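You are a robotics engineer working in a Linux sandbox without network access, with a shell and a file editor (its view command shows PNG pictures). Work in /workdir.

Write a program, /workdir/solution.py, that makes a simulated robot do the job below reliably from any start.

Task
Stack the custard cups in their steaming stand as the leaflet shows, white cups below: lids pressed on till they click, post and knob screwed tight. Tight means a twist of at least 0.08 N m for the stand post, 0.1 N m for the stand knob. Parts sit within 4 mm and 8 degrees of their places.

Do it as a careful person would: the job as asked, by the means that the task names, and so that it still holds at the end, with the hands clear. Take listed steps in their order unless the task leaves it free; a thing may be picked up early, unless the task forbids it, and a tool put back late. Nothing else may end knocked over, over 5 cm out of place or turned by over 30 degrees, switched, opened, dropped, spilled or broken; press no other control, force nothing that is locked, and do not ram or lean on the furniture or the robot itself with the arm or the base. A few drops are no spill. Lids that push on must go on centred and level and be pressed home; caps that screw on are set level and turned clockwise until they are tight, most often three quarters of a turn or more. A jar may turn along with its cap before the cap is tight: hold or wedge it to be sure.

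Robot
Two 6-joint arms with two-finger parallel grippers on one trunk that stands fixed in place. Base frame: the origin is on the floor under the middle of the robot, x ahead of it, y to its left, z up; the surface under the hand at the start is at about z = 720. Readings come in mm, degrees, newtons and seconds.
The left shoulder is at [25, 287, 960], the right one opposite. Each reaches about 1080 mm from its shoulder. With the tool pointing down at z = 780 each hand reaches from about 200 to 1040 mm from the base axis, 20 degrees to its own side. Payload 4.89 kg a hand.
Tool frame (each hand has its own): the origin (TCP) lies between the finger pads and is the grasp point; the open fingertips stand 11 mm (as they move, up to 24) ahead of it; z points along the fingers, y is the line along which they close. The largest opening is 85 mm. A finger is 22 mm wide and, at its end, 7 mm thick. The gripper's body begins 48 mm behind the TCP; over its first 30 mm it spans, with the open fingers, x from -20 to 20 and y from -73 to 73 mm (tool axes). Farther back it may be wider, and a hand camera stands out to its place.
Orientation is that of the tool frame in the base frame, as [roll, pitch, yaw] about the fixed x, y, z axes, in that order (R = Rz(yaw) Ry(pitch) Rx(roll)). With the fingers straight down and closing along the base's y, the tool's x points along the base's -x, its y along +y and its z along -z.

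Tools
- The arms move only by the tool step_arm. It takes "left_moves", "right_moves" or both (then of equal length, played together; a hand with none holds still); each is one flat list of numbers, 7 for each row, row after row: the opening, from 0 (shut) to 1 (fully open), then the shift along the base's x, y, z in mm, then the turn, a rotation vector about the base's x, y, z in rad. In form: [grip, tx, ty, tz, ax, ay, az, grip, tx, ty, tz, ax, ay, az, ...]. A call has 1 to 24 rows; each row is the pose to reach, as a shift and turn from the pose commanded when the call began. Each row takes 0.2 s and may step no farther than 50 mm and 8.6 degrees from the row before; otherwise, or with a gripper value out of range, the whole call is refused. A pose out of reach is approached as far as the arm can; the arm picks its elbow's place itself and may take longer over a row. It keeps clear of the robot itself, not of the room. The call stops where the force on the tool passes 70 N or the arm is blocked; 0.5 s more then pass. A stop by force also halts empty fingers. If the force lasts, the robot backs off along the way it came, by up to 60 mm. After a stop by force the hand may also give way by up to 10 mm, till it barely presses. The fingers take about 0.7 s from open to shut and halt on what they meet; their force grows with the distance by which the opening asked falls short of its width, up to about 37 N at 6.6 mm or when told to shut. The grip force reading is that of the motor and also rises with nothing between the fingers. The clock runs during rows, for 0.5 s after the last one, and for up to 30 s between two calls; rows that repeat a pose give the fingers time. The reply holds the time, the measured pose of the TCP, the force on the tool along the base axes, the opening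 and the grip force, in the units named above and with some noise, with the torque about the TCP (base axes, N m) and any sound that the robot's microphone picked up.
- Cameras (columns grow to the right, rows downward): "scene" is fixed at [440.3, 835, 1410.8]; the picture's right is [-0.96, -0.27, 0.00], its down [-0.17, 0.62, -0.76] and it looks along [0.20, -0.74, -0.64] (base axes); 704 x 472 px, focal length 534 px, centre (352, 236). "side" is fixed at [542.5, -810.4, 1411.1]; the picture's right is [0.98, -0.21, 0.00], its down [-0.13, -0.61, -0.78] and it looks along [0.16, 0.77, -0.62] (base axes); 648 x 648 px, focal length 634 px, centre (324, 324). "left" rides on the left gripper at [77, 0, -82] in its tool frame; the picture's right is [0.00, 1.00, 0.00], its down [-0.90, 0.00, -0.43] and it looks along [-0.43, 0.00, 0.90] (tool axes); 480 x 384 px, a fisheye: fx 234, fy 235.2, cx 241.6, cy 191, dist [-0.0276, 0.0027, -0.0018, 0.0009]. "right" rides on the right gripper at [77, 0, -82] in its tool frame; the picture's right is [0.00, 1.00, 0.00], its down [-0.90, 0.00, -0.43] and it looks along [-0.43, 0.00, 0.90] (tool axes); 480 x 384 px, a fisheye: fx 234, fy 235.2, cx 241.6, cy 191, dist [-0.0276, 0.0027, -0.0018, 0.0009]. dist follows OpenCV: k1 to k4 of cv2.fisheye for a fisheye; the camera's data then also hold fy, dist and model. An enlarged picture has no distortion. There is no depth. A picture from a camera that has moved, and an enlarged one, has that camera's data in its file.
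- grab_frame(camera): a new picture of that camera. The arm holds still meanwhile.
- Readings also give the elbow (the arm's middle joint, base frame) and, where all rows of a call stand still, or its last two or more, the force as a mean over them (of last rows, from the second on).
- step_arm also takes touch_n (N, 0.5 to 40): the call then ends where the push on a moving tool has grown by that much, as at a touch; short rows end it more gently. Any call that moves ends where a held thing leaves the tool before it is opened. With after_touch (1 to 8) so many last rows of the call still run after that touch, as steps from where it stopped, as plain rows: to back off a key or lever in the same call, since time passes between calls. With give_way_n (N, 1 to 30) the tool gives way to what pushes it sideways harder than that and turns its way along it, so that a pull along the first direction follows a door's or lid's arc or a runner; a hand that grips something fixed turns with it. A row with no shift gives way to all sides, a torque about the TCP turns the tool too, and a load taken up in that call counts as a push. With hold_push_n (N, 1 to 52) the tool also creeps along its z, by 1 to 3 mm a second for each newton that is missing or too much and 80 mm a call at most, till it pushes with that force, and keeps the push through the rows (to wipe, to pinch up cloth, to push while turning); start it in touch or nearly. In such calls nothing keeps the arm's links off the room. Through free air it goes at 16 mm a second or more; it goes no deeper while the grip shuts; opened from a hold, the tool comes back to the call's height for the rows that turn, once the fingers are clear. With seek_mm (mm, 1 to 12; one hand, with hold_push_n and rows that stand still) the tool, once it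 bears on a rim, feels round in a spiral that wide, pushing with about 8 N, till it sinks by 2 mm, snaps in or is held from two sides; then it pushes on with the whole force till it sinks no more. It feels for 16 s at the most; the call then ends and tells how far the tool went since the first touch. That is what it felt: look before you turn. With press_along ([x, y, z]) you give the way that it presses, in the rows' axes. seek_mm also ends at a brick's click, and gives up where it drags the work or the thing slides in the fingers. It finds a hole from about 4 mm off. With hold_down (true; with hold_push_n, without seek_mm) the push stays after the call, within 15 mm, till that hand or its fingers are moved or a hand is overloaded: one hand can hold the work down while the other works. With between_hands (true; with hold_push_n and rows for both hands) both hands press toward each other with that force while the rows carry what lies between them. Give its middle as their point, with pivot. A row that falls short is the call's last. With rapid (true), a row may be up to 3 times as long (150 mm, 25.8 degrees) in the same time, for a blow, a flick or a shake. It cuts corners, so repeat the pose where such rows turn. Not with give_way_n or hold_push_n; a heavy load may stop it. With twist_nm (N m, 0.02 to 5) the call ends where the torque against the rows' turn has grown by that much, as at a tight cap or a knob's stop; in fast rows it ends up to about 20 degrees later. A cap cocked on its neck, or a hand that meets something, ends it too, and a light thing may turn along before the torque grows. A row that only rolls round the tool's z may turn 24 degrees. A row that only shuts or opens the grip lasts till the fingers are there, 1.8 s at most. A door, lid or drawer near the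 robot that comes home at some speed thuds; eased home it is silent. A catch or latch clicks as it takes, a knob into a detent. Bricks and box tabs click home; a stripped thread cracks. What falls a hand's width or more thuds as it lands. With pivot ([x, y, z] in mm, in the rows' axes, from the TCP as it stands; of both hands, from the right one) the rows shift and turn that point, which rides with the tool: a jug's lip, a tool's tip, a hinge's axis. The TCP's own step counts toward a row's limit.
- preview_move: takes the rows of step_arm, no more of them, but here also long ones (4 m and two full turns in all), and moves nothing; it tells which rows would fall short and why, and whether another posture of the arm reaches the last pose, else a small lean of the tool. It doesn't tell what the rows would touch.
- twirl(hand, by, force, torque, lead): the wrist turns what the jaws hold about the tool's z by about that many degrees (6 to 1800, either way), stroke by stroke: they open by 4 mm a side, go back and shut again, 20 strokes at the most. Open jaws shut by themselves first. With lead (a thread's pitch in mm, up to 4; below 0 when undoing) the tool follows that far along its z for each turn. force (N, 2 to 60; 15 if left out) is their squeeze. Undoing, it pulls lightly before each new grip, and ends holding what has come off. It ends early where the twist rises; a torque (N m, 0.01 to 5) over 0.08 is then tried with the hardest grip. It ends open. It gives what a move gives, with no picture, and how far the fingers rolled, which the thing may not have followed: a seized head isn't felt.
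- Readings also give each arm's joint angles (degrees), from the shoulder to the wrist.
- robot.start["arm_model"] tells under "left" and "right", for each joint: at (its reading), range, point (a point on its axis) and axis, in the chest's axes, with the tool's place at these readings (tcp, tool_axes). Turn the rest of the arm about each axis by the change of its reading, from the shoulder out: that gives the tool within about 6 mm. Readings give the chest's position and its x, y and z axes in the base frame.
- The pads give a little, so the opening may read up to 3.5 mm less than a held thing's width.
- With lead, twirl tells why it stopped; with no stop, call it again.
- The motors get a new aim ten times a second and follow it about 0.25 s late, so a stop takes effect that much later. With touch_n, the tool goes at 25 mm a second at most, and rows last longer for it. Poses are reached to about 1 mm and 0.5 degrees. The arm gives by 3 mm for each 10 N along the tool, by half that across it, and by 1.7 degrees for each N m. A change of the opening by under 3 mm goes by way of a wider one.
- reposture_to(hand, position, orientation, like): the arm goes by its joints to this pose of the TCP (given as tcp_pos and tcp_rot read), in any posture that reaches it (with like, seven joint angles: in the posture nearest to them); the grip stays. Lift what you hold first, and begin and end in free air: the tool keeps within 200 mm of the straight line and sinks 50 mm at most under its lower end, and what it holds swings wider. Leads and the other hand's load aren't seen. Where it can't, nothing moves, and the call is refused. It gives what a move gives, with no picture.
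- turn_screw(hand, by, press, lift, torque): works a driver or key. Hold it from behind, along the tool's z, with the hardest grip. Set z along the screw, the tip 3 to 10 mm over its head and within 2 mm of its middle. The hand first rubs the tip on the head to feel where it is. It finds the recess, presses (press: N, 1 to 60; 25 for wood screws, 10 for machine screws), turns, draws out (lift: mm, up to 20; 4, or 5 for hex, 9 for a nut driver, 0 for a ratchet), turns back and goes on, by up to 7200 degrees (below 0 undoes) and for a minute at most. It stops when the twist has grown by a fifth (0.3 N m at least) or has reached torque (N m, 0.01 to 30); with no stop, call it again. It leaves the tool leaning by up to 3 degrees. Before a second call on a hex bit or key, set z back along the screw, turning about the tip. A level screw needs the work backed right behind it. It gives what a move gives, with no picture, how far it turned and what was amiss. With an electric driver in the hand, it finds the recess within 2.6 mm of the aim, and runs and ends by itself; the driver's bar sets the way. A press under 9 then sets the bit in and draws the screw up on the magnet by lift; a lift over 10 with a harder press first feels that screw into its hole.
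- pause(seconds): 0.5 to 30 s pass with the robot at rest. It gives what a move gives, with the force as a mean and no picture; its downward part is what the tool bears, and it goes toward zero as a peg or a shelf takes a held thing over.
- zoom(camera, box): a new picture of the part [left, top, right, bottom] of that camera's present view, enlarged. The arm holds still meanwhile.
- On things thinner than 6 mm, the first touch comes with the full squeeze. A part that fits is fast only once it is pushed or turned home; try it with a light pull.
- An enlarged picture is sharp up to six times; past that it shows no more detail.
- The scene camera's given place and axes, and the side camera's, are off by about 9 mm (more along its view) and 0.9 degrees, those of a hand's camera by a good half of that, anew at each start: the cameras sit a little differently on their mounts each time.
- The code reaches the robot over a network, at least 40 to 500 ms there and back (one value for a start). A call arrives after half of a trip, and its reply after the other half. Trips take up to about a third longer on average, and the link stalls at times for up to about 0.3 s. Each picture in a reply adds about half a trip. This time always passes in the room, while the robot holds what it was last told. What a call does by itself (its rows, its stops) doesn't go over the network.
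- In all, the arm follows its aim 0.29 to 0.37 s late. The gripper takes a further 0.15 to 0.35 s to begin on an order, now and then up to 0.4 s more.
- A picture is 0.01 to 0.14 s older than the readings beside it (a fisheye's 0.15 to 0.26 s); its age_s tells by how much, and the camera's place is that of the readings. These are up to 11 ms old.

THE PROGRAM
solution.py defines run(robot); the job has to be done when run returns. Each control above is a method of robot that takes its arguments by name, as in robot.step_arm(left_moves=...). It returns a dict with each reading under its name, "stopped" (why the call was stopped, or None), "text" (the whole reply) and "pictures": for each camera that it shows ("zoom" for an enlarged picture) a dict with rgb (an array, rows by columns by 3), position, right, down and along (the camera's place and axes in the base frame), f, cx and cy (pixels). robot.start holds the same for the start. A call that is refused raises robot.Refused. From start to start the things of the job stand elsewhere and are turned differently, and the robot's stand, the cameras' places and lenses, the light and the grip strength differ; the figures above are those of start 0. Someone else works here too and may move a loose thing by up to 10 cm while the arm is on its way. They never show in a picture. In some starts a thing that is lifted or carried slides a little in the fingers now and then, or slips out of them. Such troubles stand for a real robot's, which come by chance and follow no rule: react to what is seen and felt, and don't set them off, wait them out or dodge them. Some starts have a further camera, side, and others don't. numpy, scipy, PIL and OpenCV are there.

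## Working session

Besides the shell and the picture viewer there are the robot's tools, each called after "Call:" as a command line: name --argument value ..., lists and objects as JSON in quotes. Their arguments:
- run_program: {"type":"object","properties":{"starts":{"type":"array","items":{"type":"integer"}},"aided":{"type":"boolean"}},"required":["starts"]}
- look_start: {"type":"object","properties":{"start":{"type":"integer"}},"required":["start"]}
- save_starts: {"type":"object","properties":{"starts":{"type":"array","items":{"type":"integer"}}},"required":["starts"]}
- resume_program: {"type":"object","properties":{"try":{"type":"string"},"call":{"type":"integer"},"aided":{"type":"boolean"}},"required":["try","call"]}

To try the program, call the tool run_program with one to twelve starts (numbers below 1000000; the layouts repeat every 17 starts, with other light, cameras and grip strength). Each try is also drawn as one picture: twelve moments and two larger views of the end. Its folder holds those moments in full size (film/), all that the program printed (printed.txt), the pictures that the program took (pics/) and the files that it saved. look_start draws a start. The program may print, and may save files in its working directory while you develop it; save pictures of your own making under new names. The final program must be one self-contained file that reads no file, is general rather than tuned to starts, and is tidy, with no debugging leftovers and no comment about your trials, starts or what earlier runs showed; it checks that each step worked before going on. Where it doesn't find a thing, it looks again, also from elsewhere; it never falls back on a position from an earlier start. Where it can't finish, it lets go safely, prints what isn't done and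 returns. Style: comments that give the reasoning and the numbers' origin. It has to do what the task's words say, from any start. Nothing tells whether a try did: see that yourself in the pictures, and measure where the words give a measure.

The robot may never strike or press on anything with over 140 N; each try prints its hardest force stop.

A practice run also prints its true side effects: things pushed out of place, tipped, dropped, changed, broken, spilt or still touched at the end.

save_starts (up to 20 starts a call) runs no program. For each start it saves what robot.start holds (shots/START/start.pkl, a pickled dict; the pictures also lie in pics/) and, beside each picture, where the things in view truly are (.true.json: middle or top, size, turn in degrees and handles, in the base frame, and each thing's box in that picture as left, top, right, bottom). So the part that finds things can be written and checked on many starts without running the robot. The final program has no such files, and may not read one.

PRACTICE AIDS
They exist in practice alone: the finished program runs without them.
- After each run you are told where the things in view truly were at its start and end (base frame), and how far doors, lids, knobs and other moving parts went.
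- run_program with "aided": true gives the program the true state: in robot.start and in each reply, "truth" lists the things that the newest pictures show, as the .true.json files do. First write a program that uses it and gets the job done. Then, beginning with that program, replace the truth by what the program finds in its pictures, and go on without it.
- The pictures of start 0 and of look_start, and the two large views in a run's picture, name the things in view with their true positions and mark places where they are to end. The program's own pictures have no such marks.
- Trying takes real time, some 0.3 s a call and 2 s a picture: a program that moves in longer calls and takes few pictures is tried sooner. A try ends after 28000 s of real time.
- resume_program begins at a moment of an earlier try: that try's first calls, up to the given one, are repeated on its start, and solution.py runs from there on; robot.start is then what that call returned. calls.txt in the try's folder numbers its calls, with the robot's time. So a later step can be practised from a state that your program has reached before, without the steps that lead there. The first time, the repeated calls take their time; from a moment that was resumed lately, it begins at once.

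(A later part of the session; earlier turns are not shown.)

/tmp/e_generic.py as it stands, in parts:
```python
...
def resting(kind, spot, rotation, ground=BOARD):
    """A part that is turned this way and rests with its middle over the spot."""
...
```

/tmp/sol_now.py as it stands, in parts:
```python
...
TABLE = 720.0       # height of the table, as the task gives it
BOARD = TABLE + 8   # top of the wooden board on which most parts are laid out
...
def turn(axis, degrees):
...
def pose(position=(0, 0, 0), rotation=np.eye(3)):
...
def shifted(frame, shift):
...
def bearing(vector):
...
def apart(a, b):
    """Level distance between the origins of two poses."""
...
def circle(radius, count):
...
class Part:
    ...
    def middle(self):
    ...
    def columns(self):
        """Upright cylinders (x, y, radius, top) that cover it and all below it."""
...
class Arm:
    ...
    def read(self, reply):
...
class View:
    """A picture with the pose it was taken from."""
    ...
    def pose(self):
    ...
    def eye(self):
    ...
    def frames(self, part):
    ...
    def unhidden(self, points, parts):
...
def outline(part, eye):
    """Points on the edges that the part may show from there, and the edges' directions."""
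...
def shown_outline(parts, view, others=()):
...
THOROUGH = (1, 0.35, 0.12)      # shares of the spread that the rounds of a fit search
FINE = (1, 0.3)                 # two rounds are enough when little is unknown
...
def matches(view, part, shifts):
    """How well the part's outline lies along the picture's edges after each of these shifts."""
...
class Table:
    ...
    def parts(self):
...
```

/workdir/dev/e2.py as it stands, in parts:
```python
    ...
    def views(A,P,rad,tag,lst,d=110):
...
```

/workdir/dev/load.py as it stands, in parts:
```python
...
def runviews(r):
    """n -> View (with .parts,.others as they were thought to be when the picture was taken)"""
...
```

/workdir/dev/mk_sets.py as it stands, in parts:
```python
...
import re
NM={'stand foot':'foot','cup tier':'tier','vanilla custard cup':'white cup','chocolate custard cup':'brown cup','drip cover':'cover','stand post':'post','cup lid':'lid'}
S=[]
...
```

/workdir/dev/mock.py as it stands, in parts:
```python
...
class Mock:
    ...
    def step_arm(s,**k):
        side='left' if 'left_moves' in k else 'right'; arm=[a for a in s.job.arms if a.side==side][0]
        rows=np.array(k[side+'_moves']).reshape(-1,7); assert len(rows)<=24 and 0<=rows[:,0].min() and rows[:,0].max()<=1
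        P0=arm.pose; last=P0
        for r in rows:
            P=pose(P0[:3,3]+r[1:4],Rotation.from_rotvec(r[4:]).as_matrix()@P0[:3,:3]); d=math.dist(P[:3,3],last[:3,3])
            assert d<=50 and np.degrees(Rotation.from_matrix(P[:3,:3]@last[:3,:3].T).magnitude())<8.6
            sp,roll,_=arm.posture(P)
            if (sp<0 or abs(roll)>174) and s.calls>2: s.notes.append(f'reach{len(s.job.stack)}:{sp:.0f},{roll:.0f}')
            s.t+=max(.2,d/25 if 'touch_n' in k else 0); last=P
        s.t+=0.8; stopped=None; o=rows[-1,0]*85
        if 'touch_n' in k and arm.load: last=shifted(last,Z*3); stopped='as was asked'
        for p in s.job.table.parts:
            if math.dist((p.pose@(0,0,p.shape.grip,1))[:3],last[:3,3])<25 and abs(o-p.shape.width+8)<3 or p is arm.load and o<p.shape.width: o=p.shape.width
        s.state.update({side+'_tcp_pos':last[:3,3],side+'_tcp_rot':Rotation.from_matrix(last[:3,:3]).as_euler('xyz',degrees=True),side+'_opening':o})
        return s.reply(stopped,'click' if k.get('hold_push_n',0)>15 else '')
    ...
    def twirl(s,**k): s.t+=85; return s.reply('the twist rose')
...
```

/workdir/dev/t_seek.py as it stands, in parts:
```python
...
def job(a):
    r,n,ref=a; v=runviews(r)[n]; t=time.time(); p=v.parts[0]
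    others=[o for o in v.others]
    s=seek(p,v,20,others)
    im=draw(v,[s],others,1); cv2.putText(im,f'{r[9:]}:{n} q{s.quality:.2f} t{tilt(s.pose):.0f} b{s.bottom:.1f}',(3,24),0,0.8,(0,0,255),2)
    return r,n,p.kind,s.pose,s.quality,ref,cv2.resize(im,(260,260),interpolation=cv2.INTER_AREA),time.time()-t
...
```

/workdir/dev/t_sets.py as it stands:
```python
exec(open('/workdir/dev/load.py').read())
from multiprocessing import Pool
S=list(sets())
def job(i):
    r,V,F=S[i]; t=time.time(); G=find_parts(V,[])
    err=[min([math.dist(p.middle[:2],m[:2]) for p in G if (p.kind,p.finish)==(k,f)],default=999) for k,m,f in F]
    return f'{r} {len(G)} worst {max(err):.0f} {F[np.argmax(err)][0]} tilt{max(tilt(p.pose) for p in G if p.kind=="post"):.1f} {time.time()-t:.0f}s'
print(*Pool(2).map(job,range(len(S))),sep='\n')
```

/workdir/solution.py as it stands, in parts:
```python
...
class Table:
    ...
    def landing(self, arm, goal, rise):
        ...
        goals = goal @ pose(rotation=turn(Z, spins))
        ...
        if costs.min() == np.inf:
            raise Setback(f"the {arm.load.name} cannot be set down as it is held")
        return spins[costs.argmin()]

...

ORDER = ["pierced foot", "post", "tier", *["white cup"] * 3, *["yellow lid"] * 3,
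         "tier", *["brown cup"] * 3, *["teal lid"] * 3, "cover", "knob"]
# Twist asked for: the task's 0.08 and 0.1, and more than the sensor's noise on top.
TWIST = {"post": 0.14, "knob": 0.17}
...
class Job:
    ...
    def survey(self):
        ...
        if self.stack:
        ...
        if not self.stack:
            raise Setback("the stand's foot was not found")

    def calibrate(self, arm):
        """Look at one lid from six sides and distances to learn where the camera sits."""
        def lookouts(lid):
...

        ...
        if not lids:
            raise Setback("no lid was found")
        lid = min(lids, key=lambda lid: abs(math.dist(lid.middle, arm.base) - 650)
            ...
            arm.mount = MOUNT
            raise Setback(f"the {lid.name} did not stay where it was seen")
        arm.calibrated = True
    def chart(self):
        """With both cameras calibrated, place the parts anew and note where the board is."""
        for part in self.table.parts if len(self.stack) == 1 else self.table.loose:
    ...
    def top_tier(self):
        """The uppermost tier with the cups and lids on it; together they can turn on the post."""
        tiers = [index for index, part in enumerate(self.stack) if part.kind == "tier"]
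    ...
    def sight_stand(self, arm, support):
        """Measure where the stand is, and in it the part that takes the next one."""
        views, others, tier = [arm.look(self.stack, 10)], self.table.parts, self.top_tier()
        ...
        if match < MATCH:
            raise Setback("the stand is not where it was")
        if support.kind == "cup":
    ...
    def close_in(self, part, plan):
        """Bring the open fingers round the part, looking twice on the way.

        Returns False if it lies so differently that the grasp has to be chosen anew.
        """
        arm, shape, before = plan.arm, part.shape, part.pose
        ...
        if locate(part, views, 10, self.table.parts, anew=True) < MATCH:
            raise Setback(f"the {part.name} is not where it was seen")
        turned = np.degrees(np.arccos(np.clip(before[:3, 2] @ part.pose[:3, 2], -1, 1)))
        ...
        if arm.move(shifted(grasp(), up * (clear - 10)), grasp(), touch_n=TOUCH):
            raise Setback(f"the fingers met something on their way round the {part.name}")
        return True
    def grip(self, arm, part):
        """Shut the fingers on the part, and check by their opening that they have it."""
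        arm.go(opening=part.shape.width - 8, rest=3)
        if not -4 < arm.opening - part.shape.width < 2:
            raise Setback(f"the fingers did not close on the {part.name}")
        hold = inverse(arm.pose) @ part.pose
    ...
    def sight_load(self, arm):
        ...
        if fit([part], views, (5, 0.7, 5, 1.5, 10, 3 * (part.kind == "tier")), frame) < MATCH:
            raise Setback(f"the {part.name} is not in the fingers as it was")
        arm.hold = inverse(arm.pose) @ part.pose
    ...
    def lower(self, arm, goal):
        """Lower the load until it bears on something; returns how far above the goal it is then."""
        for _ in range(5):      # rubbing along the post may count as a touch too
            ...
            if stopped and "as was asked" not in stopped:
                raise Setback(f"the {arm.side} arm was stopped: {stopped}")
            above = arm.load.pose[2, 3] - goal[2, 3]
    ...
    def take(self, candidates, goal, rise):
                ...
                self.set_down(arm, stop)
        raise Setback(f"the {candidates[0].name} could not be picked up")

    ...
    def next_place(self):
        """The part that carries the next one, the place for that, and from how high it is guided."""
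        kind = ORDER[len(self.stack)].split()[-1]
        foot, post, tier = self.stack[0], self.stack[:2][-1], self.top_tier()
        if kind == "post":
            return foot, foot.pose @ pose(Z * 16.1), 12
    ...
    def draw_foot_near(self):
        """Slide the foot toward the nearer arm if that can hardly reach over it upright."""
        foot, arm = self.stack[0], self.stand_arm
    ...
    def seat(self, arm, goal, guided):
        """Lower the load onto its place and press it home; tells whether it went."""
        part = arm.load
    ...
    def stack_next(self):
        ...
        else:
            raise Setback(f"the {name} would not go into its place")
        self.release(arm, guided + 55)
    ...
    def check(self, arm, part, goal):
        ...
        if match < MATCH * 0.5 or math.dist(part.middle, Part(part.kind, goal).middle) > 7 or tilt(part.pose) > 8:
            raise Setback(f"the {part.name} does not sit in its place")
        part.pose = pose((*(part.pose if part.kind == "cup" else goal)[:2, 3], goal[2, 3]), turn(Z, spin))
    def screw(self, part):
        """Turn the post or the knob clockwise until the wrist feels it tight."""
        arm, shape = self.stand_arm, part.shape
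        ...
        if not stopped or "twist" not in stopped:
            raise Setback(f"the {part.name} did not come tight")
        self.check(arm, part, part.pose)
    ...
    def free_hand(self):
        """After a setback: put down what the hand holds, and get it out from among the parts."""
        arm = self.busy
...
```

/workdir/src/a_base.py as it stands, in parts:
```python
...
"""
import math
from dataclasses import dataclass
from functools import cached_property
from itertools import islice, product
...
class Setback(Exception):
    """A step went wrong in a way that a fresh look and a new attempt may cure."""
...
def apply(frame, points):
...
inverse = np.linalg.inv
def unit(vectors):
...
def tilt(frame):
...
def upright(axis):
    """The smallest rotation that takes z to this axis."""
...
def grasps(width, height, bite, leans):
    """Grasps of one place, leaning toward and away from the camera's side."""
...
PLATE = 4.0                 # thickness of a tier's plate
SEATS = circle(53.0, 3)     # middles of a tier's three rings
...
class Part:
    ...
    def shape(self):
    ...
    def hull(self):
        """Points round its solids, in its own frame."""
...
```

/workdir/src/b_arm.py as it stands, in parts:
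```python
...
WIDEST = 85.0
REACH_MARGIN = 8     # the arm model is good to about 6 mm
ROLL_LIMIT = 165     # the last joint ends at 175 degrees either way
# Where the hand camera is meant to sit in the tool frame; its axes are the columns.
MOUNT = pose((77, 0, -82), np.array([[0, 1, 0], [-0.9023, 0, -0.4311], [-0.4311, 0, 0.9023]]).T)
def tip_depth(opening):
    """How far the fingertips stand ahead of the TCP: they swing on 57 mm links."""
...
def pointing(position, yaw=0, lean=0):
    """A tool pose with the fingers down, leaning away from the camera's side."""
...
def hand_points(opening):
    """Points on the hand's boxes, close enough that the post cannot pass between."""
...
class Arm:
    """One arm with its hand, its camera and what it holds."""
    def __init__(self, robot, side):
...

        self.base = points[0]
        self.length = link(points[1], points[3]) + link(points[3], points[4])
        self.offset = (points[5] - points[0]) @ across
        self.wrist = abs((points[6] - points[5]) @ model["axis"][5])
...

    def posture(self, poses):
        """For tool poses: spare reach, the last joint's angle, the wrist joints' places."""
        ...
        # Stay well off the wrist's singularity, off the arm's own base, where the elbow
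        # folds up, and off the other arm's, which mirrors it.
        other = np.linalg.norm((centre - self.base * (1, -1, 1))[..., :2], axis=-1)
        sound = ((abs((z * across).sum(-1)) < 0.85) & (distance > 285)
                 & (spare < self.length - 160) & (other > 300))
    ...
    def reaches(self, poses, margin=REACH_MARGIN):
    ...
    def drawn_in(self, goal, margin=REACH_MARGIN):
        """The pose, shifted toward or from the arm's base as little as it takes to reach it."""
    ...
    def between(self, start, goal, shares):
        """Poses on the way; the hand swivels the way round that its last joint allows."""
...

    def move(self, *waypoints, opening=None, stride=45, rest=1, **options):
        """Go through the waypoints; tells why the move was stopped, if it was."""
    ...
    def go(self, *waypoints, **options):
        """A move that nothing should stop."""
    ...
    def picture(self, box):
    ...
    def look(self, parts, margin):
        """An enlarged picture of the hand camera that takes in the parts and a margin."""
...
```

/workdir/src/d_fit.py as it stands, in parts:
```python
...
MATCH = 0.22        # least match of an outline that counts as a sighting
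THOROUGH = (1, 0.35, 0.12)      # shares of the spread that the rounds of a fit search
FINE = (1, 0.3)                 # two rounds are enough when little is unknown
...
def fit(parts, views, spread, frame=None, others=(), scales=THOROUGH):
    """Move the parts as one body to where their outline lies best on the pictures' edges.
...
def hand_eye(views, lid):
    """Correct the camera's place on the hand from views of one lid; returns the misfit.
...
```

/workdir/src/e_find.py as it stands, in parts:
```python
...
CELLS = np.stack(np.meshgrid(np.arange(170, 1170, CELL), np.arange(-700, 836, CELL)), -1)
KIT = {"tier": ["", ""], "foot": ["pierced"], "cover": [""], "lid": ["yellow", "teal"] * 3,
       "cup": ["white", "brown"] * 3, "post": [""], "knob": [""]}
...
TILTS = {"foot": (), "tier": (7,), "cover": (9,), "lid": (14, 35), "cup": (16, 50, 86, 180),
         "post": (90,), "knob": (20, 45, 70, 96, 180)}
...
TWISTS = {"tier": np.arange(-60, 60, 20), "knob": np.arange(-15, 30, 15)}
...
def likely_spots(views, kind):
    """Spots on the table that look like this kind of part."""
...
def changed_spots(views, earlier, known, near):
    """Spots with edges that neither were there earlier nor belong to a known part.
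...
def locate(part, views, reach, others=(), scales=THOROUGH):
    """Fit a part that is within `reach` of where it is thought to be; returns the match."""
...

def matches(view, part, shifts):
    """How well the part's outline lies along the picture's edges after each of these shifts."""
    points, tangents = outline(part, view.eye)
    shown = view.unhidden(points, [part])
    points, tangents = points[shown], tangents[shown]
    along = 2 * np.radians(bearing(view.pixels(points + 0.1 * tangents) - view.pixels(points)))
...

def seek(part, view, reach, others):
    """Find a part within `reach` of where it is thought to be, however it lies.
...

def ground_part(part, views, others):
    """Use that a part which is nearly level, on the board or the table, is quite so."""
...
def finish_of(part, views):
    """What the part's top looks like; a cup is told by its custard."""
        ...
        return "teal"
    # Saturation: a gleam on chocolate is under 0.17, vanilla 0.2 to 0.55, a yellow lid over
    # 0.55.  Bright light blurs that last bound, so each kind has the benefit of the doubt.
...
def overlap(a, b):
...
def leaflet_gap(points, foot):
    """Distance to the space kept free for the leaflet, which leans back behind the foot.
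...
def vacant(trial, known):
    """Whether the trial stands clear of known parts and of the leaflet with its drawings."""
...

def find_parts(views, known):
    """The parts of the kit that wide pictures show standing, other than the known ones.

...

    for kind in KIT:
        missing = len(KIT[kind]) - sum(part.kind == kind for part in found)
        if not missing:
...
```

View /tmp/m.png

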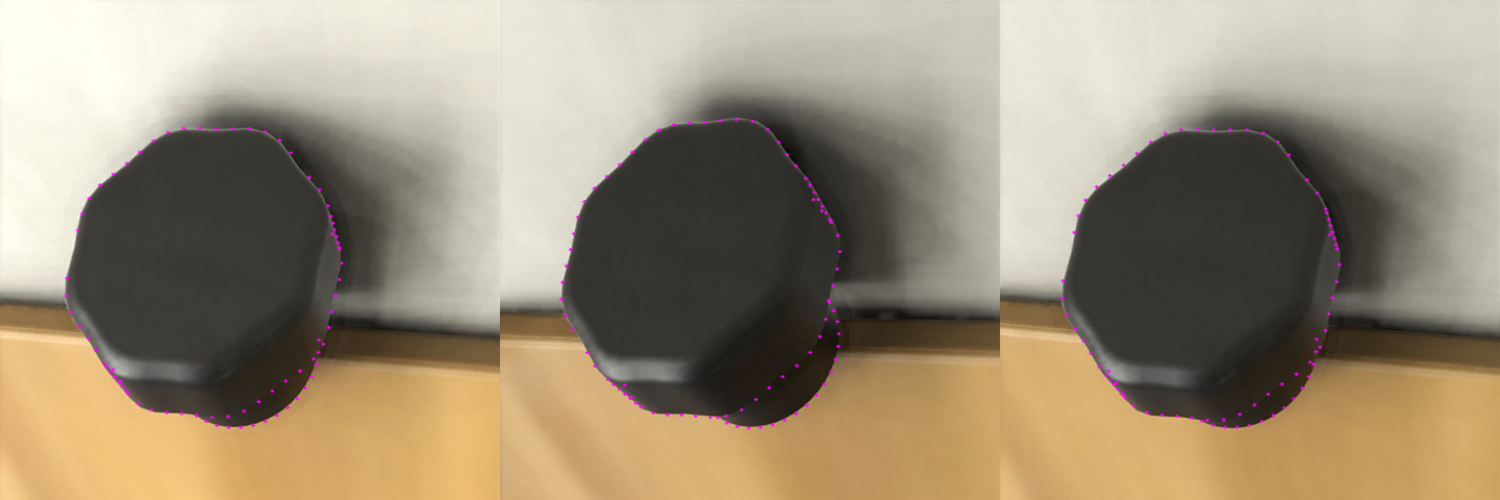

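```bash
cd /workdir; cat > /tmp/k44.py <<'E'
exec(open('/workdir/dev/load.py').read())
V=runviews('012_start44'); V=[V[n] for n in (428,443,458)]
for v in V:
  part=v.parts[0]; print(v.lens['f'],v.lens['rgb'].shape,[(o.kind,o.middle.round()) for o in v.others if apart(o.pose,part.pose)<150])
  for step,g in ((2.5,724),(1.2,724),(1.2,720)):
    steps=np.arange(-20,21,step); shifts=np.array([(x,y,0) for x,y in product(steps,steps)])
    row=[]
    for h in circle(1,12):
        sc=[]
        for tw in (-15,0,15):
            t=Part('knob',pose(rotation=turn(h,np.array(70))@turn(Z,tw))); t.pose=shifted(t.pose,(*(part.middle-t.middle)[:2],g-t.bottom)); sc.append(matches(v,t,shifts).max())
        row.append((int(bearing(t.pose[:3,2])),int(100*max(sc))))
    print(step,g,row)
E
python /tmp/k44.py
```

```text
994.8 (480, 480, 3) []
2.5 724 [(-90, 38), (-60, 22), (-30, 12), (0, 9), (29, 20), (59, 17), (90, 11), (119, 15), (149, 17), (180, 29), (-150, 44), (-120, 43)]
1.2 724 [(-90, 40), (-60, 23), (-30, 13), (0, 10), (29, 23), (59, 20), (90, 11), (119, 17), (149, 22), (180, 30), (-150, 47), (-120, 43)]
1.2 720 [(-90, 48), (-60, 23), (-30, 16), (0, 11), (29, 22), (59, 23), (90, 14), (119, 18), (149, 20), (180, 28), (-150, 51), (-120, 45)]
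1007.9 (480, 480, 3) []
2.5 724 [(-90, 28), (-60, 18), (-30, 9), (0, 12), (29, 23), (59, 13), (90, 11), (119, 11), (149, 17), (180, 25), (-150, 43), (-120, 35)]
1.2 724 [(-90, 31), (-60, 20), (-30, 10), (0, 13), (29, 23), (59, 15), (90, 14), (119, 12), (149, 19), (180, 28), (-150, 43), (-120, 35)]
1.2 720 [(-90, 43), (-60, 19), (-30, 9), (0, 13), (29, 18), (59, 16), (90, 13), (119, 13), (149, 20), (180, 30), (-150, 48), (-120, 36)]
1011.5 (480, 480, 3) []
2.5 724 [(-90, 36), (-60, 22), (-30, 12), (0, 9), (29, 21), (59, 16), (90, 10), (119, 16), (149, 17), (180, 28), (-150, 41), (-120, 42)]
1.2 724 [(-90, 40), (-60, 23), (-30, 12), (0, 9), (29, 24), (59, 19), (90, 11), (119, 17), (149, 19), (180, 29), (-150, 46), (-120, 44)]
1.2 720 [(-90, 48), (-60, 23), (-30, 14), (0, 11), (29, 21), (59, 24), (90, 13), (119, 19), (149, 18), (180, 28), (-150, 51), (-120, 46)]
```

```bash
cd /workdir; python - <<'E'
s=open('src/e_find.py').read()
a=s.index("def seek(part")
b=s.index("def ground_part")
s=s[:a]+'''def seek(part, views, reach, others):
    """Find a part within `reach` of where it is thought to be, however it lies.

    Each way of resting is slid over the last picture, and the most promising ones are
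    fitted to all pictures.  Returns the best as a new part.
    """
    others, view = [other for other in others if other is not part], views[-1]
    steps = np.arange(-reach, reach + 1, 2)
    shifts = np.array([(x, y, z) for x, y, z in product(steps, steps, (TABLE, BOARD))
                       if math.hypot(x, y) <= reach])
    for x, y, radius, top in (column for other in others for column in other.columns()):
        over = np.linalg.norm((part.middle + shifts)[:, :2] - (x, y), axis=1) < radius + 5
        shifts[over, 2] += (top + 4 - BOARD).clip(0) - (shifts[over, 2] - BOARD).clip(0)

    return None
'''+s[b:]
s=s[:a]+'''def seek(part, views, reach, others):
    """Find a part within `reach` of where it is thought to be, however it lies.

    Each way of resting is slid over the last picture, and the most promising ones are
    fitted to all the pictures.  Returns the best as a new part.
    """
    others, view = [other for other in others if other is not part], views[-1]
    steps = np.arange(-reach, reach + 1, 2)
    shifts = np.array([(x, y, 0) for x, y in product(steps, steps) if math.hypot(x, y) <= reach])
    for x, y, radius, top in (column for other in others for column in other.columns()):
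        over = np.linalg.norm((part.middle + shifts)[:, :2] - (x, y), axis=1) < radius + 5
        shifts[over, 2] = shifts[over, 2].clip(top - BOARD)     # it may have fallen on that
    shifts = np.vstack([shifts, shifts + Z * (TABLE - BOARD)])

    def placed(rotation):
        trial = Part(part.kind, pose(rotation=rotation), part.finish)
        trial.pose = shifted(trial.pose, (*(part.middle - trial.middle)[:2], BOARD - trial.bottom))
        scores = matches(view, trial, shifts)
        trial.pose, trial.quality = shifted(trial.pose, shifts[scores.argmax()]), scores.max()
        return trial

    def ranked(trials):
        return sorted(trials, key=lambda trial: -trial.quality)

    def refit(trials, reach, scales):
        for trial in trials:
            locate(trial, views, reach, others, scales)
            # A good match of a few points means little, and two parts cannot be in one place.
            shown = len(shown_outline([trial], view, others)[0]) / len(outline(trial, view.eye)[0])
            trial.quality *= min(1, shown / 0.4)
            trial.quality *= all(math.dist(trial.middle, other.middle) > 10 for other in others)
        return ranked(trials)

    tips, twists = [np.eye(3)], turn(Z, TWISTS.get(part.kind, np.zeros(1)))
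    for angle in TILTS[part.kind]:      # the long, thin post needs fine steps of heading
        tips += list(turn(circle(1, {90: 72, 180: 1}.get(angle, 12)), np.array(angle)))
    trials = ranked(ranked(map(placed, tip @ twists))[0] for tip in tips)
    trials = [Part(part.kind, part.pose, part.finish), *trials[:2 + 2 * len(TILTS[part.kind])]]
    return refit(refit(trials, 7, FINE)[:3], 3, THOROUGH)[0]


'''+s[s.index("def ground_part"):]
open('src/e_find.py','w').write(s)
E
sed -i 's/s=seek(p,v,20,others)/s=seek(p,[v],20,others)/' dev/t_seek.py; time python dev/t_seek.py | grep -vE "cover \[|(start4[1259]|start47 4[01]).* knob"
```

```text
263
012_start34 426 knob [ 937.03 -365.78  739.53] t97 q0.39 (array([ 934.9, -364.7,  742.8]), 101.9, 144.5, 0.24)
012_start34 430 knob [ 937.28 -365.79  739.69] t96 q0.41 (array([ 939.3, -365.4,  736. ]), 97.4, -145.8, 0.25)
012_start34 444 knob [621.28  -9.67 746.21] t95 q0.34 (array([621.1,  -9.8, 748.1]), 100.5, 84.3, 0.21)
012_start34 462 knob [621.38  -9.7  746.29] t95 q0.33 (array([621.3,  -9.9, 748.4]), 100.3, 101.8, 0.21)
012_start38 142 cup [727.14 139.68 771.03] t178 q0.37 (array([741.3, 124.2, 727.4]), 20.9, -0.7, 0.17)
012_start38 204 cup [726.18 140.02 772.24] t179 q0.38 (array([744.3, 122. , 728. ]), 25.0, -0.0, 0.26)
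012_start38 206 cup [726.32 139.93 770.86] t180 q0.37 (array([736. , 133.3, 718.2]), 0.7, 0.2, 0.23)
012_start38 208 cup [726.24 139.   771.85] t179 q0.36 (array([739.7, 139.6, 713.6]), 4.5, -0.0, 0.18)
012_start40 72 post [ 568.55 -180.16  727.25] t0 q0.35 (array([ 567.9, -179.6,  717.3]), 0.2, 0.0, 0.24)
012_start40 235 lid [277.05 345.81 720.72] t14 q0.41 (array([275. , 343.7, 723.5]), 6.5, 0.1, 0.4)
012_start42 259 cup [ 565.02 -346.7   726.71] t18 q0.43 (array([ 558.3, -345.8,  725.7]), 7.5, 0.1, 0.37)
012_start44 428 knob [ 916.41 -242.01  730.24] t70 q0.39 (array([ 919.7, -254.9,  714.2]), 14.5, 14.2, 0.18)
012_start44 443 knob [ 916.21 -242.08  730.18] t70 q0.40 (array([ 937.7, -246.9,  728.4]), 79.3, -172.4, 0.22)
012_start44 458 knob [ 915.85 -242.17  730.46] t70 q0.40 (array([ 924.4, -237.4,  727.6]), 74.9, -84.0, 0.19)
012_start47 436 knob [ 952.11 -338.24  723.09] t37 q0.41 (array([ 940.2, -346.2,  716. ]), 3.1, 4.0, 0.25)
012_start47 467 knob [ 657.2  -552.32  737.31] t92 q0.13 (array([ 634. , -551.8,  749.6]), 91.9, 138.4, 0.15)
foot 3 [0.4  0.41 0.44 0.46] 0.3
post 16 [0.35 0.36 0.39 0.45] 1.5
tier 20 [0.26 0.33 0.34 0.38] 8.9
cup 80 [0.34 0.36 0.38 0.43] 1.4
lid 78 [0.39 0.4  0.42 0.45] 0.7
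cover 19 [0.34 0.37 0.4  0.43] 1.3
knob 47 [0.13 0.36 0.4  0.45] 4.6
real	5m11.737s
user	9m51.229s
sys	0m21.693s
```

```bash
cd /workdir; cat > src/f_plan.py <<'E'


# ------------------------------------------------------------------ planning

SPINS = np.arange(0, 360, 10)
SLACK = 16      # how much wider than a part the fingers open
ROOM = 3        # least gap between the hand and a part it is not to touch
WRIST = 60      # radius of the wrist's joints


def holds(part, grasp, spins=SPINS):
    """Tool poses in the part's frame that hold it by this grasp, one for each spin."""
    depth = tip_depth(grasp.width)
    tool = pointing(Z * grasp.height, lean=grasp.lean) @ pose(Z * (grasp.bite - depth))
    corners = np.array([(-11, 0, depth), (11, 0, depth)])
    # A leaning pad's corner must come no lower on the part than the tip of an upright one,
    tool = shifted(tool, Z * max(0, grasp.height - grasp.bite - apply(tool, corners)[:, 2].min()))
    # nor down to the ground if the part lies on its side.
    tools = part.pose @ pose(rotation=turn(Z, spins)) @ tool
    lift = (part.bottom + 1.5 - apply(tools, corners)[..., 2].min(-1)).clip(0)
    return inverse(part.pose) @ shifted(tools, lift[..., None] * Z)


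@dataclass
class Plan:
    cost: float
    arm: Arm
    part: Part
    grasp: Grasp
    spin: float

    @property
    def tool(self):
        return self.part.pose @ holds(self.part, self.grasp, self.spin)


class Table:
    """What stands on the table, and where a hand has room among it."""

    def __init__(self, arms):
        self.arms = arms
        self.loose = []     # parts still to be stacked
        self.stack = []     # the foot and what sits on it, in order
        self.level = []     # spots known to lie on the board
        self.behind = None  # where the foot was laid out, in front of the leaflet
        self.mishaps = []   # tool poses at which something went wrong

    @property
    def parts(self):
        return self.stack + self.loose

    def nearest_arm(self, part):
        return min(self.arms, key=lambda arm: math.dist(arm.base, part.middle))

    def gaps(self, points, without=None):
        """For each set of points, the least distance to a part, the leaflet or the robot."""
        gaps = np.maximum(points[..., 0] - 165, points[..., 2] - 800)   # the robot's own stand
        if self.behind is not None:
            gaps = np.minimum(gaps, leaflet_gap(points, self.behind))
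        low, high = points.reshape(-1, 3).min(0) - 80, points.reshape(-1, 3).max(0) + 80
        for part in self.parts:
            for x, y, radius, top in part.columns() if part is not without else ():
                if top > low[2] and math.dist(np.clip((x, y), low[:2], high[:2]), (x, y)) < radius:
                    level = np.hypot(points[..., 0] - x, points[..., 1] - y) - radius
                    gaps = np.minimum(gaps, np.maximum(level, points[..., 2] - top))
        return gaps.min(-1)

    def ground(self, points, part):
        """Height of the ground under points near a part, which may lie off the board."""
        if part is None or part.bottom > BOARD - 3 or not self.level:
            return BOARD
        spot = part.middle[:2]
        toward = unit(np.clip(spot, np.min(self.level, 0), np.max(self.level, 0)) - spot)
        return np.where((points[..., :2] - spot) @ toward > part.shape.radius - 3, BOARD, TABLE)

    def room(self, arm, poses, opening, part=None):
        """The gap that the hand and wrist have at each pose while they work on `part`."""
        points, wrist = apply(poses, hand_points(opening)), arm.posture(poses)[2]
        ground = self.ground(points, part)
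        if part is not None:    # a part that lies lower than expected shows that the ground does
            ground = np.minimum(ground, np.maximum(part.bottom, ground - 1.5))
        gaps = np.minimum(self.gaps(points, part), self.gaps(wrist) - WRIST)
        clear = (points[..., 2] > ground).all(-1) & (wrist[..., 2] > BOARD + WRIST + 20).all(-1)
        return np.where(clear, gaps, -1)

    def costs(self, arm, poses, part, grasp, rise):
        """How awkward it is to hold the part at each pose, and to go up from it by `rise`.

        One point is a millimetre less room than 12, a centimetre less spare reach than 4,
        60 degrees of roll or 12 of lean.
        """
        spare, roll, _ = arm.posture(poses)
        lean = np.degrees(np.arccos(np.clip(-poses[:, 2, 2], -1, 1)))
        usable = (lean < 100) & arm.reaches(poses) & arm.reaches(shifted(poses, Z * rise))
        result = np.full(len(poses), np.inf)
        if usable.any():
            gaps = self.room(arm, poses[usable], grasp.width + SLACK, part)
            result[usable] = np.where(gaps > ROOM, 12 - gaps.clip(max=12), np.inf)
        for mishap in self.mishaps:     # try a grasp that differs by 25 degrees or more
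            near = np.linalg.norm(poses[:, :3, 3] - mishap[:3, 3], axis=1) < 40
            result += 6 * (near & (abs(poses[:, :3, 1] @ mishap[:3, 1]) > 0.9))
        return result + (40 - spare.clip(max=40)) / 10 + abs(roll) / 60 + (lean / 12) ** 1.1

    def plan(self, part, goal, rise, choice=None):
        """The best arm and grasp to take a part straight to its goal, or None."""
        plans = []
        for arm, grasp in product(self.arms, choice or part.shape.grasps):
            tools = holds(part, grasp)
            taking = self.costs(arm, part.pose @ tools, part, grasp, part.shape.height + 15)
            if taking.min() < np.inf:
                # Round parts may land turned any way, a tier by thirds of a turn.
                ways = len(SPINS) // 3 if part.kind == "tier" else 1
                setting = self.costs(arm, goal @ tools, part, grasp, rise).reshape(-1, ways).min(0)
                total = taking + np.resize(setting, len(SPINS))
                plans.append(Plan(total.min(), arm, part, grasp, SPINS[total.argmin()]))
        return min((plan for plan in plans if plan.cost < np.inf),
                   key=lambda plan: plan.cost, default=None)

    def free_spots(self, part):
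        """Clear places on the board, those about equally near both arms first."""
        board = cv2.convexHull(np.float32(self.level))
        spots = np.array([(x, y, BOARD) for x, y in CELLS[::15, ::15].reshape(-1, 2)
                          if cv2.pointPolygonTest(board, (x, y), True) > 30])
        size = np.linalg.norm((apply(part.pose, part.hull()) - part.middle)[:, :2], axis=1).max()
        spots = spots[self.gaps(spots[:, None], part) > size + 20]
        return sorted(spots, key=lambda spot: max(math.dist(spot, arm.base) for arm in self.arms))

    def relay(self, part, goal, rise):
        """A free place from which the part can be taken on, with the plan to bring it there.

        A fallen part is stood up.  One that is upside down or faces the wrong way for
        that is first laid so that it can be.
        """
        first, spots = part.pose, self.free_spots(part)[:40:3]
        stops = [pose(spot) for spot in spots]
        if tilt(first) > 45:
            stops += [resting(part.kind, spot, lying).pose
                      for spot in spots for lying in turn(circle(1, 8), np.array(90))]
        for stop in stops:
            plan = self.plan(part, stop, 40)
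            part.pose = stop
            onward = plan and (self.plan(part, goal, rise) if tilt(stop) < 45 else
                               self.plan(part, pose((*part.middle[:2], BOARD)), 40))
            part.pose = first
            if onward:
                return stop, plan
        raise Setback(f"no arm can bring the {part.name} to its place")

    def landing(self, arm, goal, rise):
        """The spin about the goal's axis with which the hand best sets its load there, or None."""
        spins = SPINS[::len(SPINS) // 3] if arm.load.kind == "tier" else SPINS
        spins = pose(rotation=turn(Z, spins))
        costs = self.costs(arm, goal @ spins @ inverse(arm.hold), arm.load, arm.grasp, rise)
        return spins[costs.argmin()] if costs.min() < np.inf else None

    def lookout(self, arm, hover, parts):
        """A pose at or near `hover` from which the load hides little of these parts."""
        view, load, options = View(arm.lens, arm), Part(arm.load.kind, hover), []
        for offset in np.vstack([np.zeros(3), *(circle(r, 8) + Z * 30 for r in (70, 140, 200))]):
            view.tool = shifted(hover, offset)
            load.pose = view.tool @ arm.hold
            gap = self.gaps(apply(view.tool, arm.cloud()), arm.load)
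            if not options or arm.reaches(view.tool) and gap > 15:
                seen = len(shown_outline(parts, view, [load, *self.stack])[0])
                options.append((seen / (1 + np.linalg.norm(offset) / 120), view.tool))
        return max(options, key=lambda option: option[0])[1]

    def vantage(self, arm, part, size):
        """A pose from which the camera sees this far round the part, beside the open fingers."""
        aimed = pointing(part.middle, bearing(part.middle - arm.base), 10)
        spots = np.array([arm.drawn_in(aimed @ pose((-40, 0, -1.5 * size - more)))
                          for more in range(0, 200, 30)])
        return spots[np.argmax(self.room(arm, spots, WIDEST) > 20)]

    def route(self, arm, goal):
        """Rows of poses to the goal that keep hand and load clear of everything.

        A load goes at 150 mm/s, so that it doesn't swing, and stays low, so that it would
        not fall far; but 60 mm over the board it passes even a cup that was moved unseen.
        """
        stride, margin, pick = (30, 10, min) if arm.load else (42, 18, max)
        cloud, way = arm.cloud(), np.array([arm.aim, *arm.rows(arm.aim, goal, stride)])

        def gaps(poses):
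            wrist = self.gaps(arm.posture(poses)[2]) - WRIST
            return np.minimum(self.gaps(apply(poses, cloud), arm.load), wrist)

        heights = np.full(len(way), pick(way[[0, -1], 2, 3]))
        heights[[0, -1]] = way[[0, -1], 2, 3]
        steps = np.arange(len(way))
        climbs = abs(steps - steps[:, None]) * math.sqrt(LONGEST_ROW ** 2 - stride ** 2)
        for _ in range(40):
            over = np.array([arm.drawn_in(shifted(row, Z * (height - row[2, 3])))
                             for row, height in zip(way, (heights - climbs).max(1))])
            low = (gaps(over) < margin) | (apply(over, cloud)[..., 2].min(1) < BOARD + 60)
            if not low.any():
                # The arm cuts corners, so the rows beside a high one stay high too.
                rows = np.array([arm.aim, *arm.rows(arm.aim, over[0], stride), *over[1:],
                                 *arm.rows(over[-1], goal, stride)])
                clear = gaps(rows)      # the ends may lie closer to things than the rest
                if clear.min() > min(clear[0], clear[-1], 2 * ROOM) - 2:
                    return rows[1:]
                break
            heights = np.where(low, over[:, 2, 3] + 10, heights)
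        raise Setback(f"the {arm.side} hand has no clear way")
E
python - <<'E'
def sub(path, pairs):
    s=open(path).read()
    for a,b in pairs:
        assert s.count(a)==1,(path,a,s.count(a))
        s=s.replace(a,b)
    open(path,'w').write(s)
sub('src/f_plan.py',[
('''                # The arm cuts corners, so the rows beside a high one stay high too.
''',''),
('''            heights = np.where(low, over[:, 2, 3] + 10, heights)
''','''            # The arm cuts corners, so the rows next to a low one are raised with it.
            heights = np.maximum(heights, maximum_filter1d(low * (over[:, 2, 3] + 10), 3))
''')])
sub('src/b_arm.py',[
('''ROLL_LIMIT = 165 ''','''LONGEST_ROW = 48     # step_arm allows 50 mm
ROLL_LIMIT = 165 '''),
('''        self.base = points[0]
''','''        self.base = points[0]
        self.home = np.array([500, math.copysign(560, self.base[1]), 1080])     # out of the way
'''),
('''        # folds up, and off the other arm's, which mirrors it.
        other = np.linalg.norm((centre - self.base * (1, -1, 1))[..., :2], axis=-1)
''','''        # folds up, and off the other arm, which is this one's mirror image when at home.
        other = np.minimum(*(np.linalg.norm((centre - spot * (1, -1, 1))[..., :2], axis=-1)
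                             for spot in (self.base, self.home)))
'''),
('''    def posture(self, poses):''','''    def cloud(self):
        """Points on the hand and its load, in the tool frame."""
        load = [apply(self.hold, self.load.hull())] if self.load else []
        return np.vstack([hand_points(self.grip), *load])

    def posture(self, poses):'''),
('stride=45, rest=1','stride=LONGEST_ROW + 1, rest=1'),
])
sub('src/e_find.py',[
('''def matches(view, part, shifts):
    """How well the part's outline lies along the picture's edges after each of these shifts."""
    points, tangents = outline(part, view.eye)
    shown = view.unhidden(points, [part])
''','''def resting(kind, spot, rotation):
    """A part that is turned this way and rests on the board with its middle over the spot."""
    part = Part(kind, pose(rotation=rotation))
    part.pose = shifted(part.pose, (*(spot[:2] - part.middle[:2]), BOARD - part.bottom))
    return part


def grid(reach):
    """Level shifts out to this reach, close enough that a blurred edge cannot pass between."""
    steps = np.arange(-reach, reach + 1, 2 + reach / 100)
    return np.array([(x, y, 0) for x, y in product(steps, steps) if math.hypot(x, y) <= reach])


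def matches(view, parts, shifts):
    """How well the parts' outline lies along the picture's edges after each of these shifts."""
    points, tangents = map(np.vstack, zip(*(outline(part, view.eye) for part in parts)))
    shown = view.unhidden(points, parts)
'''),
('''    steps = np.arange(-reach, reach + 1, 2)
    shifts = np.array([(x, y, 0) for x, y in product(steps, steps) if math.hypot(x, y) <= reach])
''','''    shifts = grid(reach)
'''),
('''        trial = Part(part.kind, pose(rotation=rotation), part.finish)
        trial.pose = shifted(trial.pose, (*(part.middle - trial.middle)[:2], BOARD - trial.bottom))
        scores = matches(view, trial, shifts)
''','''        trial = resting(part.kind, part.middle, rotation)
        scores = matches(view, [trial], shifts)
'''),
('''    trials = [Part(part.kind, part.pose, part.finish), *trials[:2 + 2 * len(TILTS[part.kind])]]
    return refit(refit(trials, 7, FINE)[:3], 3, THOROUGH)[0]
''','''    trials = [Part(part.kind, part.pose), *trials[:2 + 2 * len(TILTS[part.kind])]]
    return refit(refit(trials, 7, FINE)[:3], 3, THOROUGH)[0]
'''),
('other.middle) > 10 for other','other.middle) > 8 for other'),
])
sub('src/d_fit.py',[
('''THOROUGH = ''','''SURE = 0.32         # a match that no wrong guess reaches
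THOROUGH = ''')])
E
cat > src/g_job.py <<'E'


# ------------------------------------------------------------------- the job

ORDER = ["pierced foot", "post", "tier", *["white cup"] * 3, *["yellow lid"] * 3,
         "tier", *["brown cup"] * 3, *["teal lid"] * 3, "cover", "knob"]
# Twist asked for: the task's 0.08 and 0.1, and more than the sensor's noise on top.
TORQUES = {"post": 0.14, "knob": 0.17}
THREADS = {"post": 3, "knob": 6}    # how far they stand over their places before screwing
PITCH = 1.0     # of the M6 threads
TOUCH = 4       # a touch that stands clear of the force sensor's noise
PATIENCE = 5    # attempts at one step before the job is given up


def in_place(part, goal, proud):
    """Whether a part sits at its goal or this much higher, as far as one picture tells."""
    shift = part.middle - Part(part.kind, goal).middle
    return (part.quality > 0.8 * MATCH and tilt(part.pose) < 7
            and math.hypot(*shift[:2]) < 5 and -4 < shift[2] < 3.5 + proud)


class Job:
    def __init__(self, robot):
        self.robot = robot
        self.arms = [Arm(robot, side) for side in ("left", "right")]
        self.table = Table(self.arms)
        self.stack = self.table.stack
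        self.views = []         # the wide pictures of the table as it was laid out
        self.ready = False      # whether the parts are found and the cameras calibrated
        self.busy = None        # the arm that is over the table; the other is at home
        self.doubted = None     # the part to look for after a setback
        self.fast = set()       # parts that are pressed home or screwed tight

    # ---- moving about

    def park(self, arm):
        arm.go(*self.table.route(arm, pointing(arm.home)), rest=0)

    def travel(self, arm, goal, opening=None, **options):
        if self.busy not in (arm, None):
            self.park(self.busy)
        self.busy = arm
        if opening is not None:
            arm.grip = opening
        arm.go(*self.table.route(arm, goal), **options)

    def rise(self, arm, height, **options):
        arm.go(arm.drawn_in(shifted(arm.aim, Z * height)), **options)

    # ---- finding things

    def overview(self, arm, spot):
        self.travel(arm, spot, opening=WIDEST)
        return arm.picture((110, 30, 374, 270))     # all that shows above the fingers

    def survey(self):
        """Find the parts from 340 mm above the table, looking again from elsewhere if need be."""
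        # The fixed camera is too coarse for the small parts, but shows where to look.
        glimpsed = find_parts([View(self.robot.start["pictures"]["scene"])], [], ("tier", "foot"))
        centre = np.mean([part.middle for part in glimpsed], axis=0) if glimpsed else (800, 0)
        found, self.views = [], []
        for back, offsets in ((140, (-390, -130, 130, 390)), (260, (460, 200, -40, -300, -540)),
                              (30, (-460, -200, 60, 320))):
            for offset in offsets:
                arm = max(self.arms, key=lambda arm: arm.base[1] * offset)
                spot = pointing((centre[0] - back, centre[1] + offset, TABLE + 340), lean=10)
                self.views.append(self.overview(arm, arm.drawn_in(spot)))
            found += find_parts(self.views[-len(offsets):], found, KIT)
            centre = next((part.middle for part in found if part.kind == "foot"), centre)
            if len(found) == len(ORDER):
                break
        self.stack[:] = [part for part in found if part.kind == "foot"]
        self.table.loose = [part for part in found if part.kind != "foot"]
        if not self.stack:
            raise Setback("the stand's foot was not found")
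        if self.table.behind is None:
            self.table.behind = self.stack[0].middle

    def calibrate(self, arm):
        """Look at one lid from six sides and distances to learn where the camera sits."""
        def lookouts(lid):
            facing = bearing(lid.middle - arm.base)
            for distance, yaw, lean, aside in ((200, 0, 0, 110), (110, 0, 25, 0), (110, 65, -15, 0),
                                               (70, 65, 0, 0), (70, -65, 0, 0), (130, -65, 0, -80)):
                spot = pointing(lid.middle, facing + yaw, lean) @ pose((0, aside, -distance))
                if arm.reaches(spot) and self.table.room(arm, spot[None], WIDEST)[0] > 12:
                    yield spot

        lids = [part for part in self.table.loose if part.kind == "lid"]
        if not lids:
            raise Setback("no lid was found")
        # Most views first, then a level lid in the middle of the arm's range.
        lid = min(lids, key=lambda lid: abs(math.dist(lid.middle, arm.base) - 650)
                  + 10 * tilt(lid.pose) - 500 * len(list(lookouts(lid))))
        views = []
        for spot in lookouts(lid):
            self.travel(arm, spot, opening=WIDEST, rest=2)
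            views.append(arm.look([lid], 18))
        if len(views) < 4 or hand_eye(views, lid) > 0.8:
            arm.mount = MOUNT
            raise Setback(f"the {lid.name} did not stay where it was seen")
        arm.calibrated = True

    def chart(self):
        """With both cameras calibrated, place the parts anew and note where the board is."""
        parts = [part for part in self.table.parts if part.kind != "knob"]
        for part in parts:
            locate(part, [view for view in self.views if view.frames(part)], 9, parts)
            ground_part(part, [], parts)
        foot = self.stack[0]
        foot.pose = pose((*foot.pose[:2, 3], BOARD))
        self.table.level = [part.middle[:2] for part in parts if part.pose[2, 3] > BOARD - 3]

    def top_tier(self):
        """The uppermost tier with the cups and lids on it; together they can turn on the post."""
        tiers = [index for index, part in enumerate(self.stack) if part.kind == "tier"]
        return self.stack[tiers[-1]:tiers[-1] + 7] if tiers else []

    def sight_stand(self, arm, support):
        """Measure where the stand is, and in it the part that takes the next one."""
        views, others, tier = [arm.look(self.stack, 10)], self.table.parts, self.top_tier()
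        match = fit(self.stack, views, (8, 8, 0, 0, 0, 4 * bool(tier)), self.stack[0].pose, others)
        if tier:    # it has a little play on the post, as a cup has in its ring
            match = max(match, fit(tier, views, (1, 1, 0, 0, 0, 8), tier[0].pose, others))
        if match < MATCH:
            self.doubted = self.stack[0]
            raise Setback("the stand is not where it was")
        if support.kind == "cup":
            fit([support], views, (2, 2, 0, 0, 0, 0), None, others, FINE)

    def find_stand(self):
        """Find the stand again after someone has moved it, by up to 10 cm."""
        foot, arm = self.stack[0], self.table.nearest_arm(self.stack[0])
        self.travel(arm, self.table.vantage(arm, foot, 200), opening=WIDEST)
        view, shifts = arm.look(self.stack, 115), grid(115)
        shift = shifts[matches(view, self.stack, shifts).argmax()]
        for part in self.stack:
            part.pose = shifted(part.pose, shift)
        tier = self.top_tier()
        if tier:
            turns = foot.pose @ pose(rotation=turn(Z, SPINS)) @ inverse(foot.pose)
            best = max(turns, key=lambda turned: matches(
                view, [Part(part.kind, turned @ part.pose) for part in tier], grid(4)).max())
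            for part in tier:
                part.pose = best @ part.pose
        self.sight_stand(arm, foot)

    def leads(self, part):
        """Places in which a lost part may be, as parts put there; the likeliest first."""
        yield part
        if part.name == ORDER[len(self.stack)] and overlap(part, self.stack[0]):
            yield Part(part.kind, self.next_place()[1])
        earlier = sorted(self.views[:4], key=lambda view: view.arm is not self.busy)
        views = [self.overview(view.arm, view.tool) for view in earlier]
        for spot in changed_spots(views, earlier, self.table.parts, part.middle)[:4]:
            yield Part(part.kind, pose((*spot, BOARD)))
        for offset in circle(50, 3):
            yield Part(part.kind, shifted((self.top_tier() or self.stack)[0].pose, offset))
        alike = (Part(part.kind, pose((*spot, BOARD))) for spot in likely_spots(views, part.kind))
        yield from islice((lead for lead in alike if vacant(lead, self.table.parts)), 3)

    def hunt(self, part):
        """Find a part that was moved, has fallen or was overlooked, by close looks."""
        best, reach = Part(part.kind, part.pose), 60
        size = reach + max(part.shape.radius, part.shape.height / 2)
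        for lead in self.leads(part):
            arm = self.table.nearest_arm(lead)
            self.travel(arm, self.table.vantage(arm, lead, size), opening=WIDEST)
            below = resting(part.kind, lead.middle, np.eye(3))
            views = [arm.look([lead, below], size - part.shape.radius)]
            seen = seek(lead, views, reach, self.table.parts)
            # A cup that has fallen over doesn't show its custard.
            if seen.quality > best.quality and (tilt(seen.pose) > 45
                                                or finish_of(seen, views) == part.finish):
                best = seen
            if best.quality > SURE:
                break
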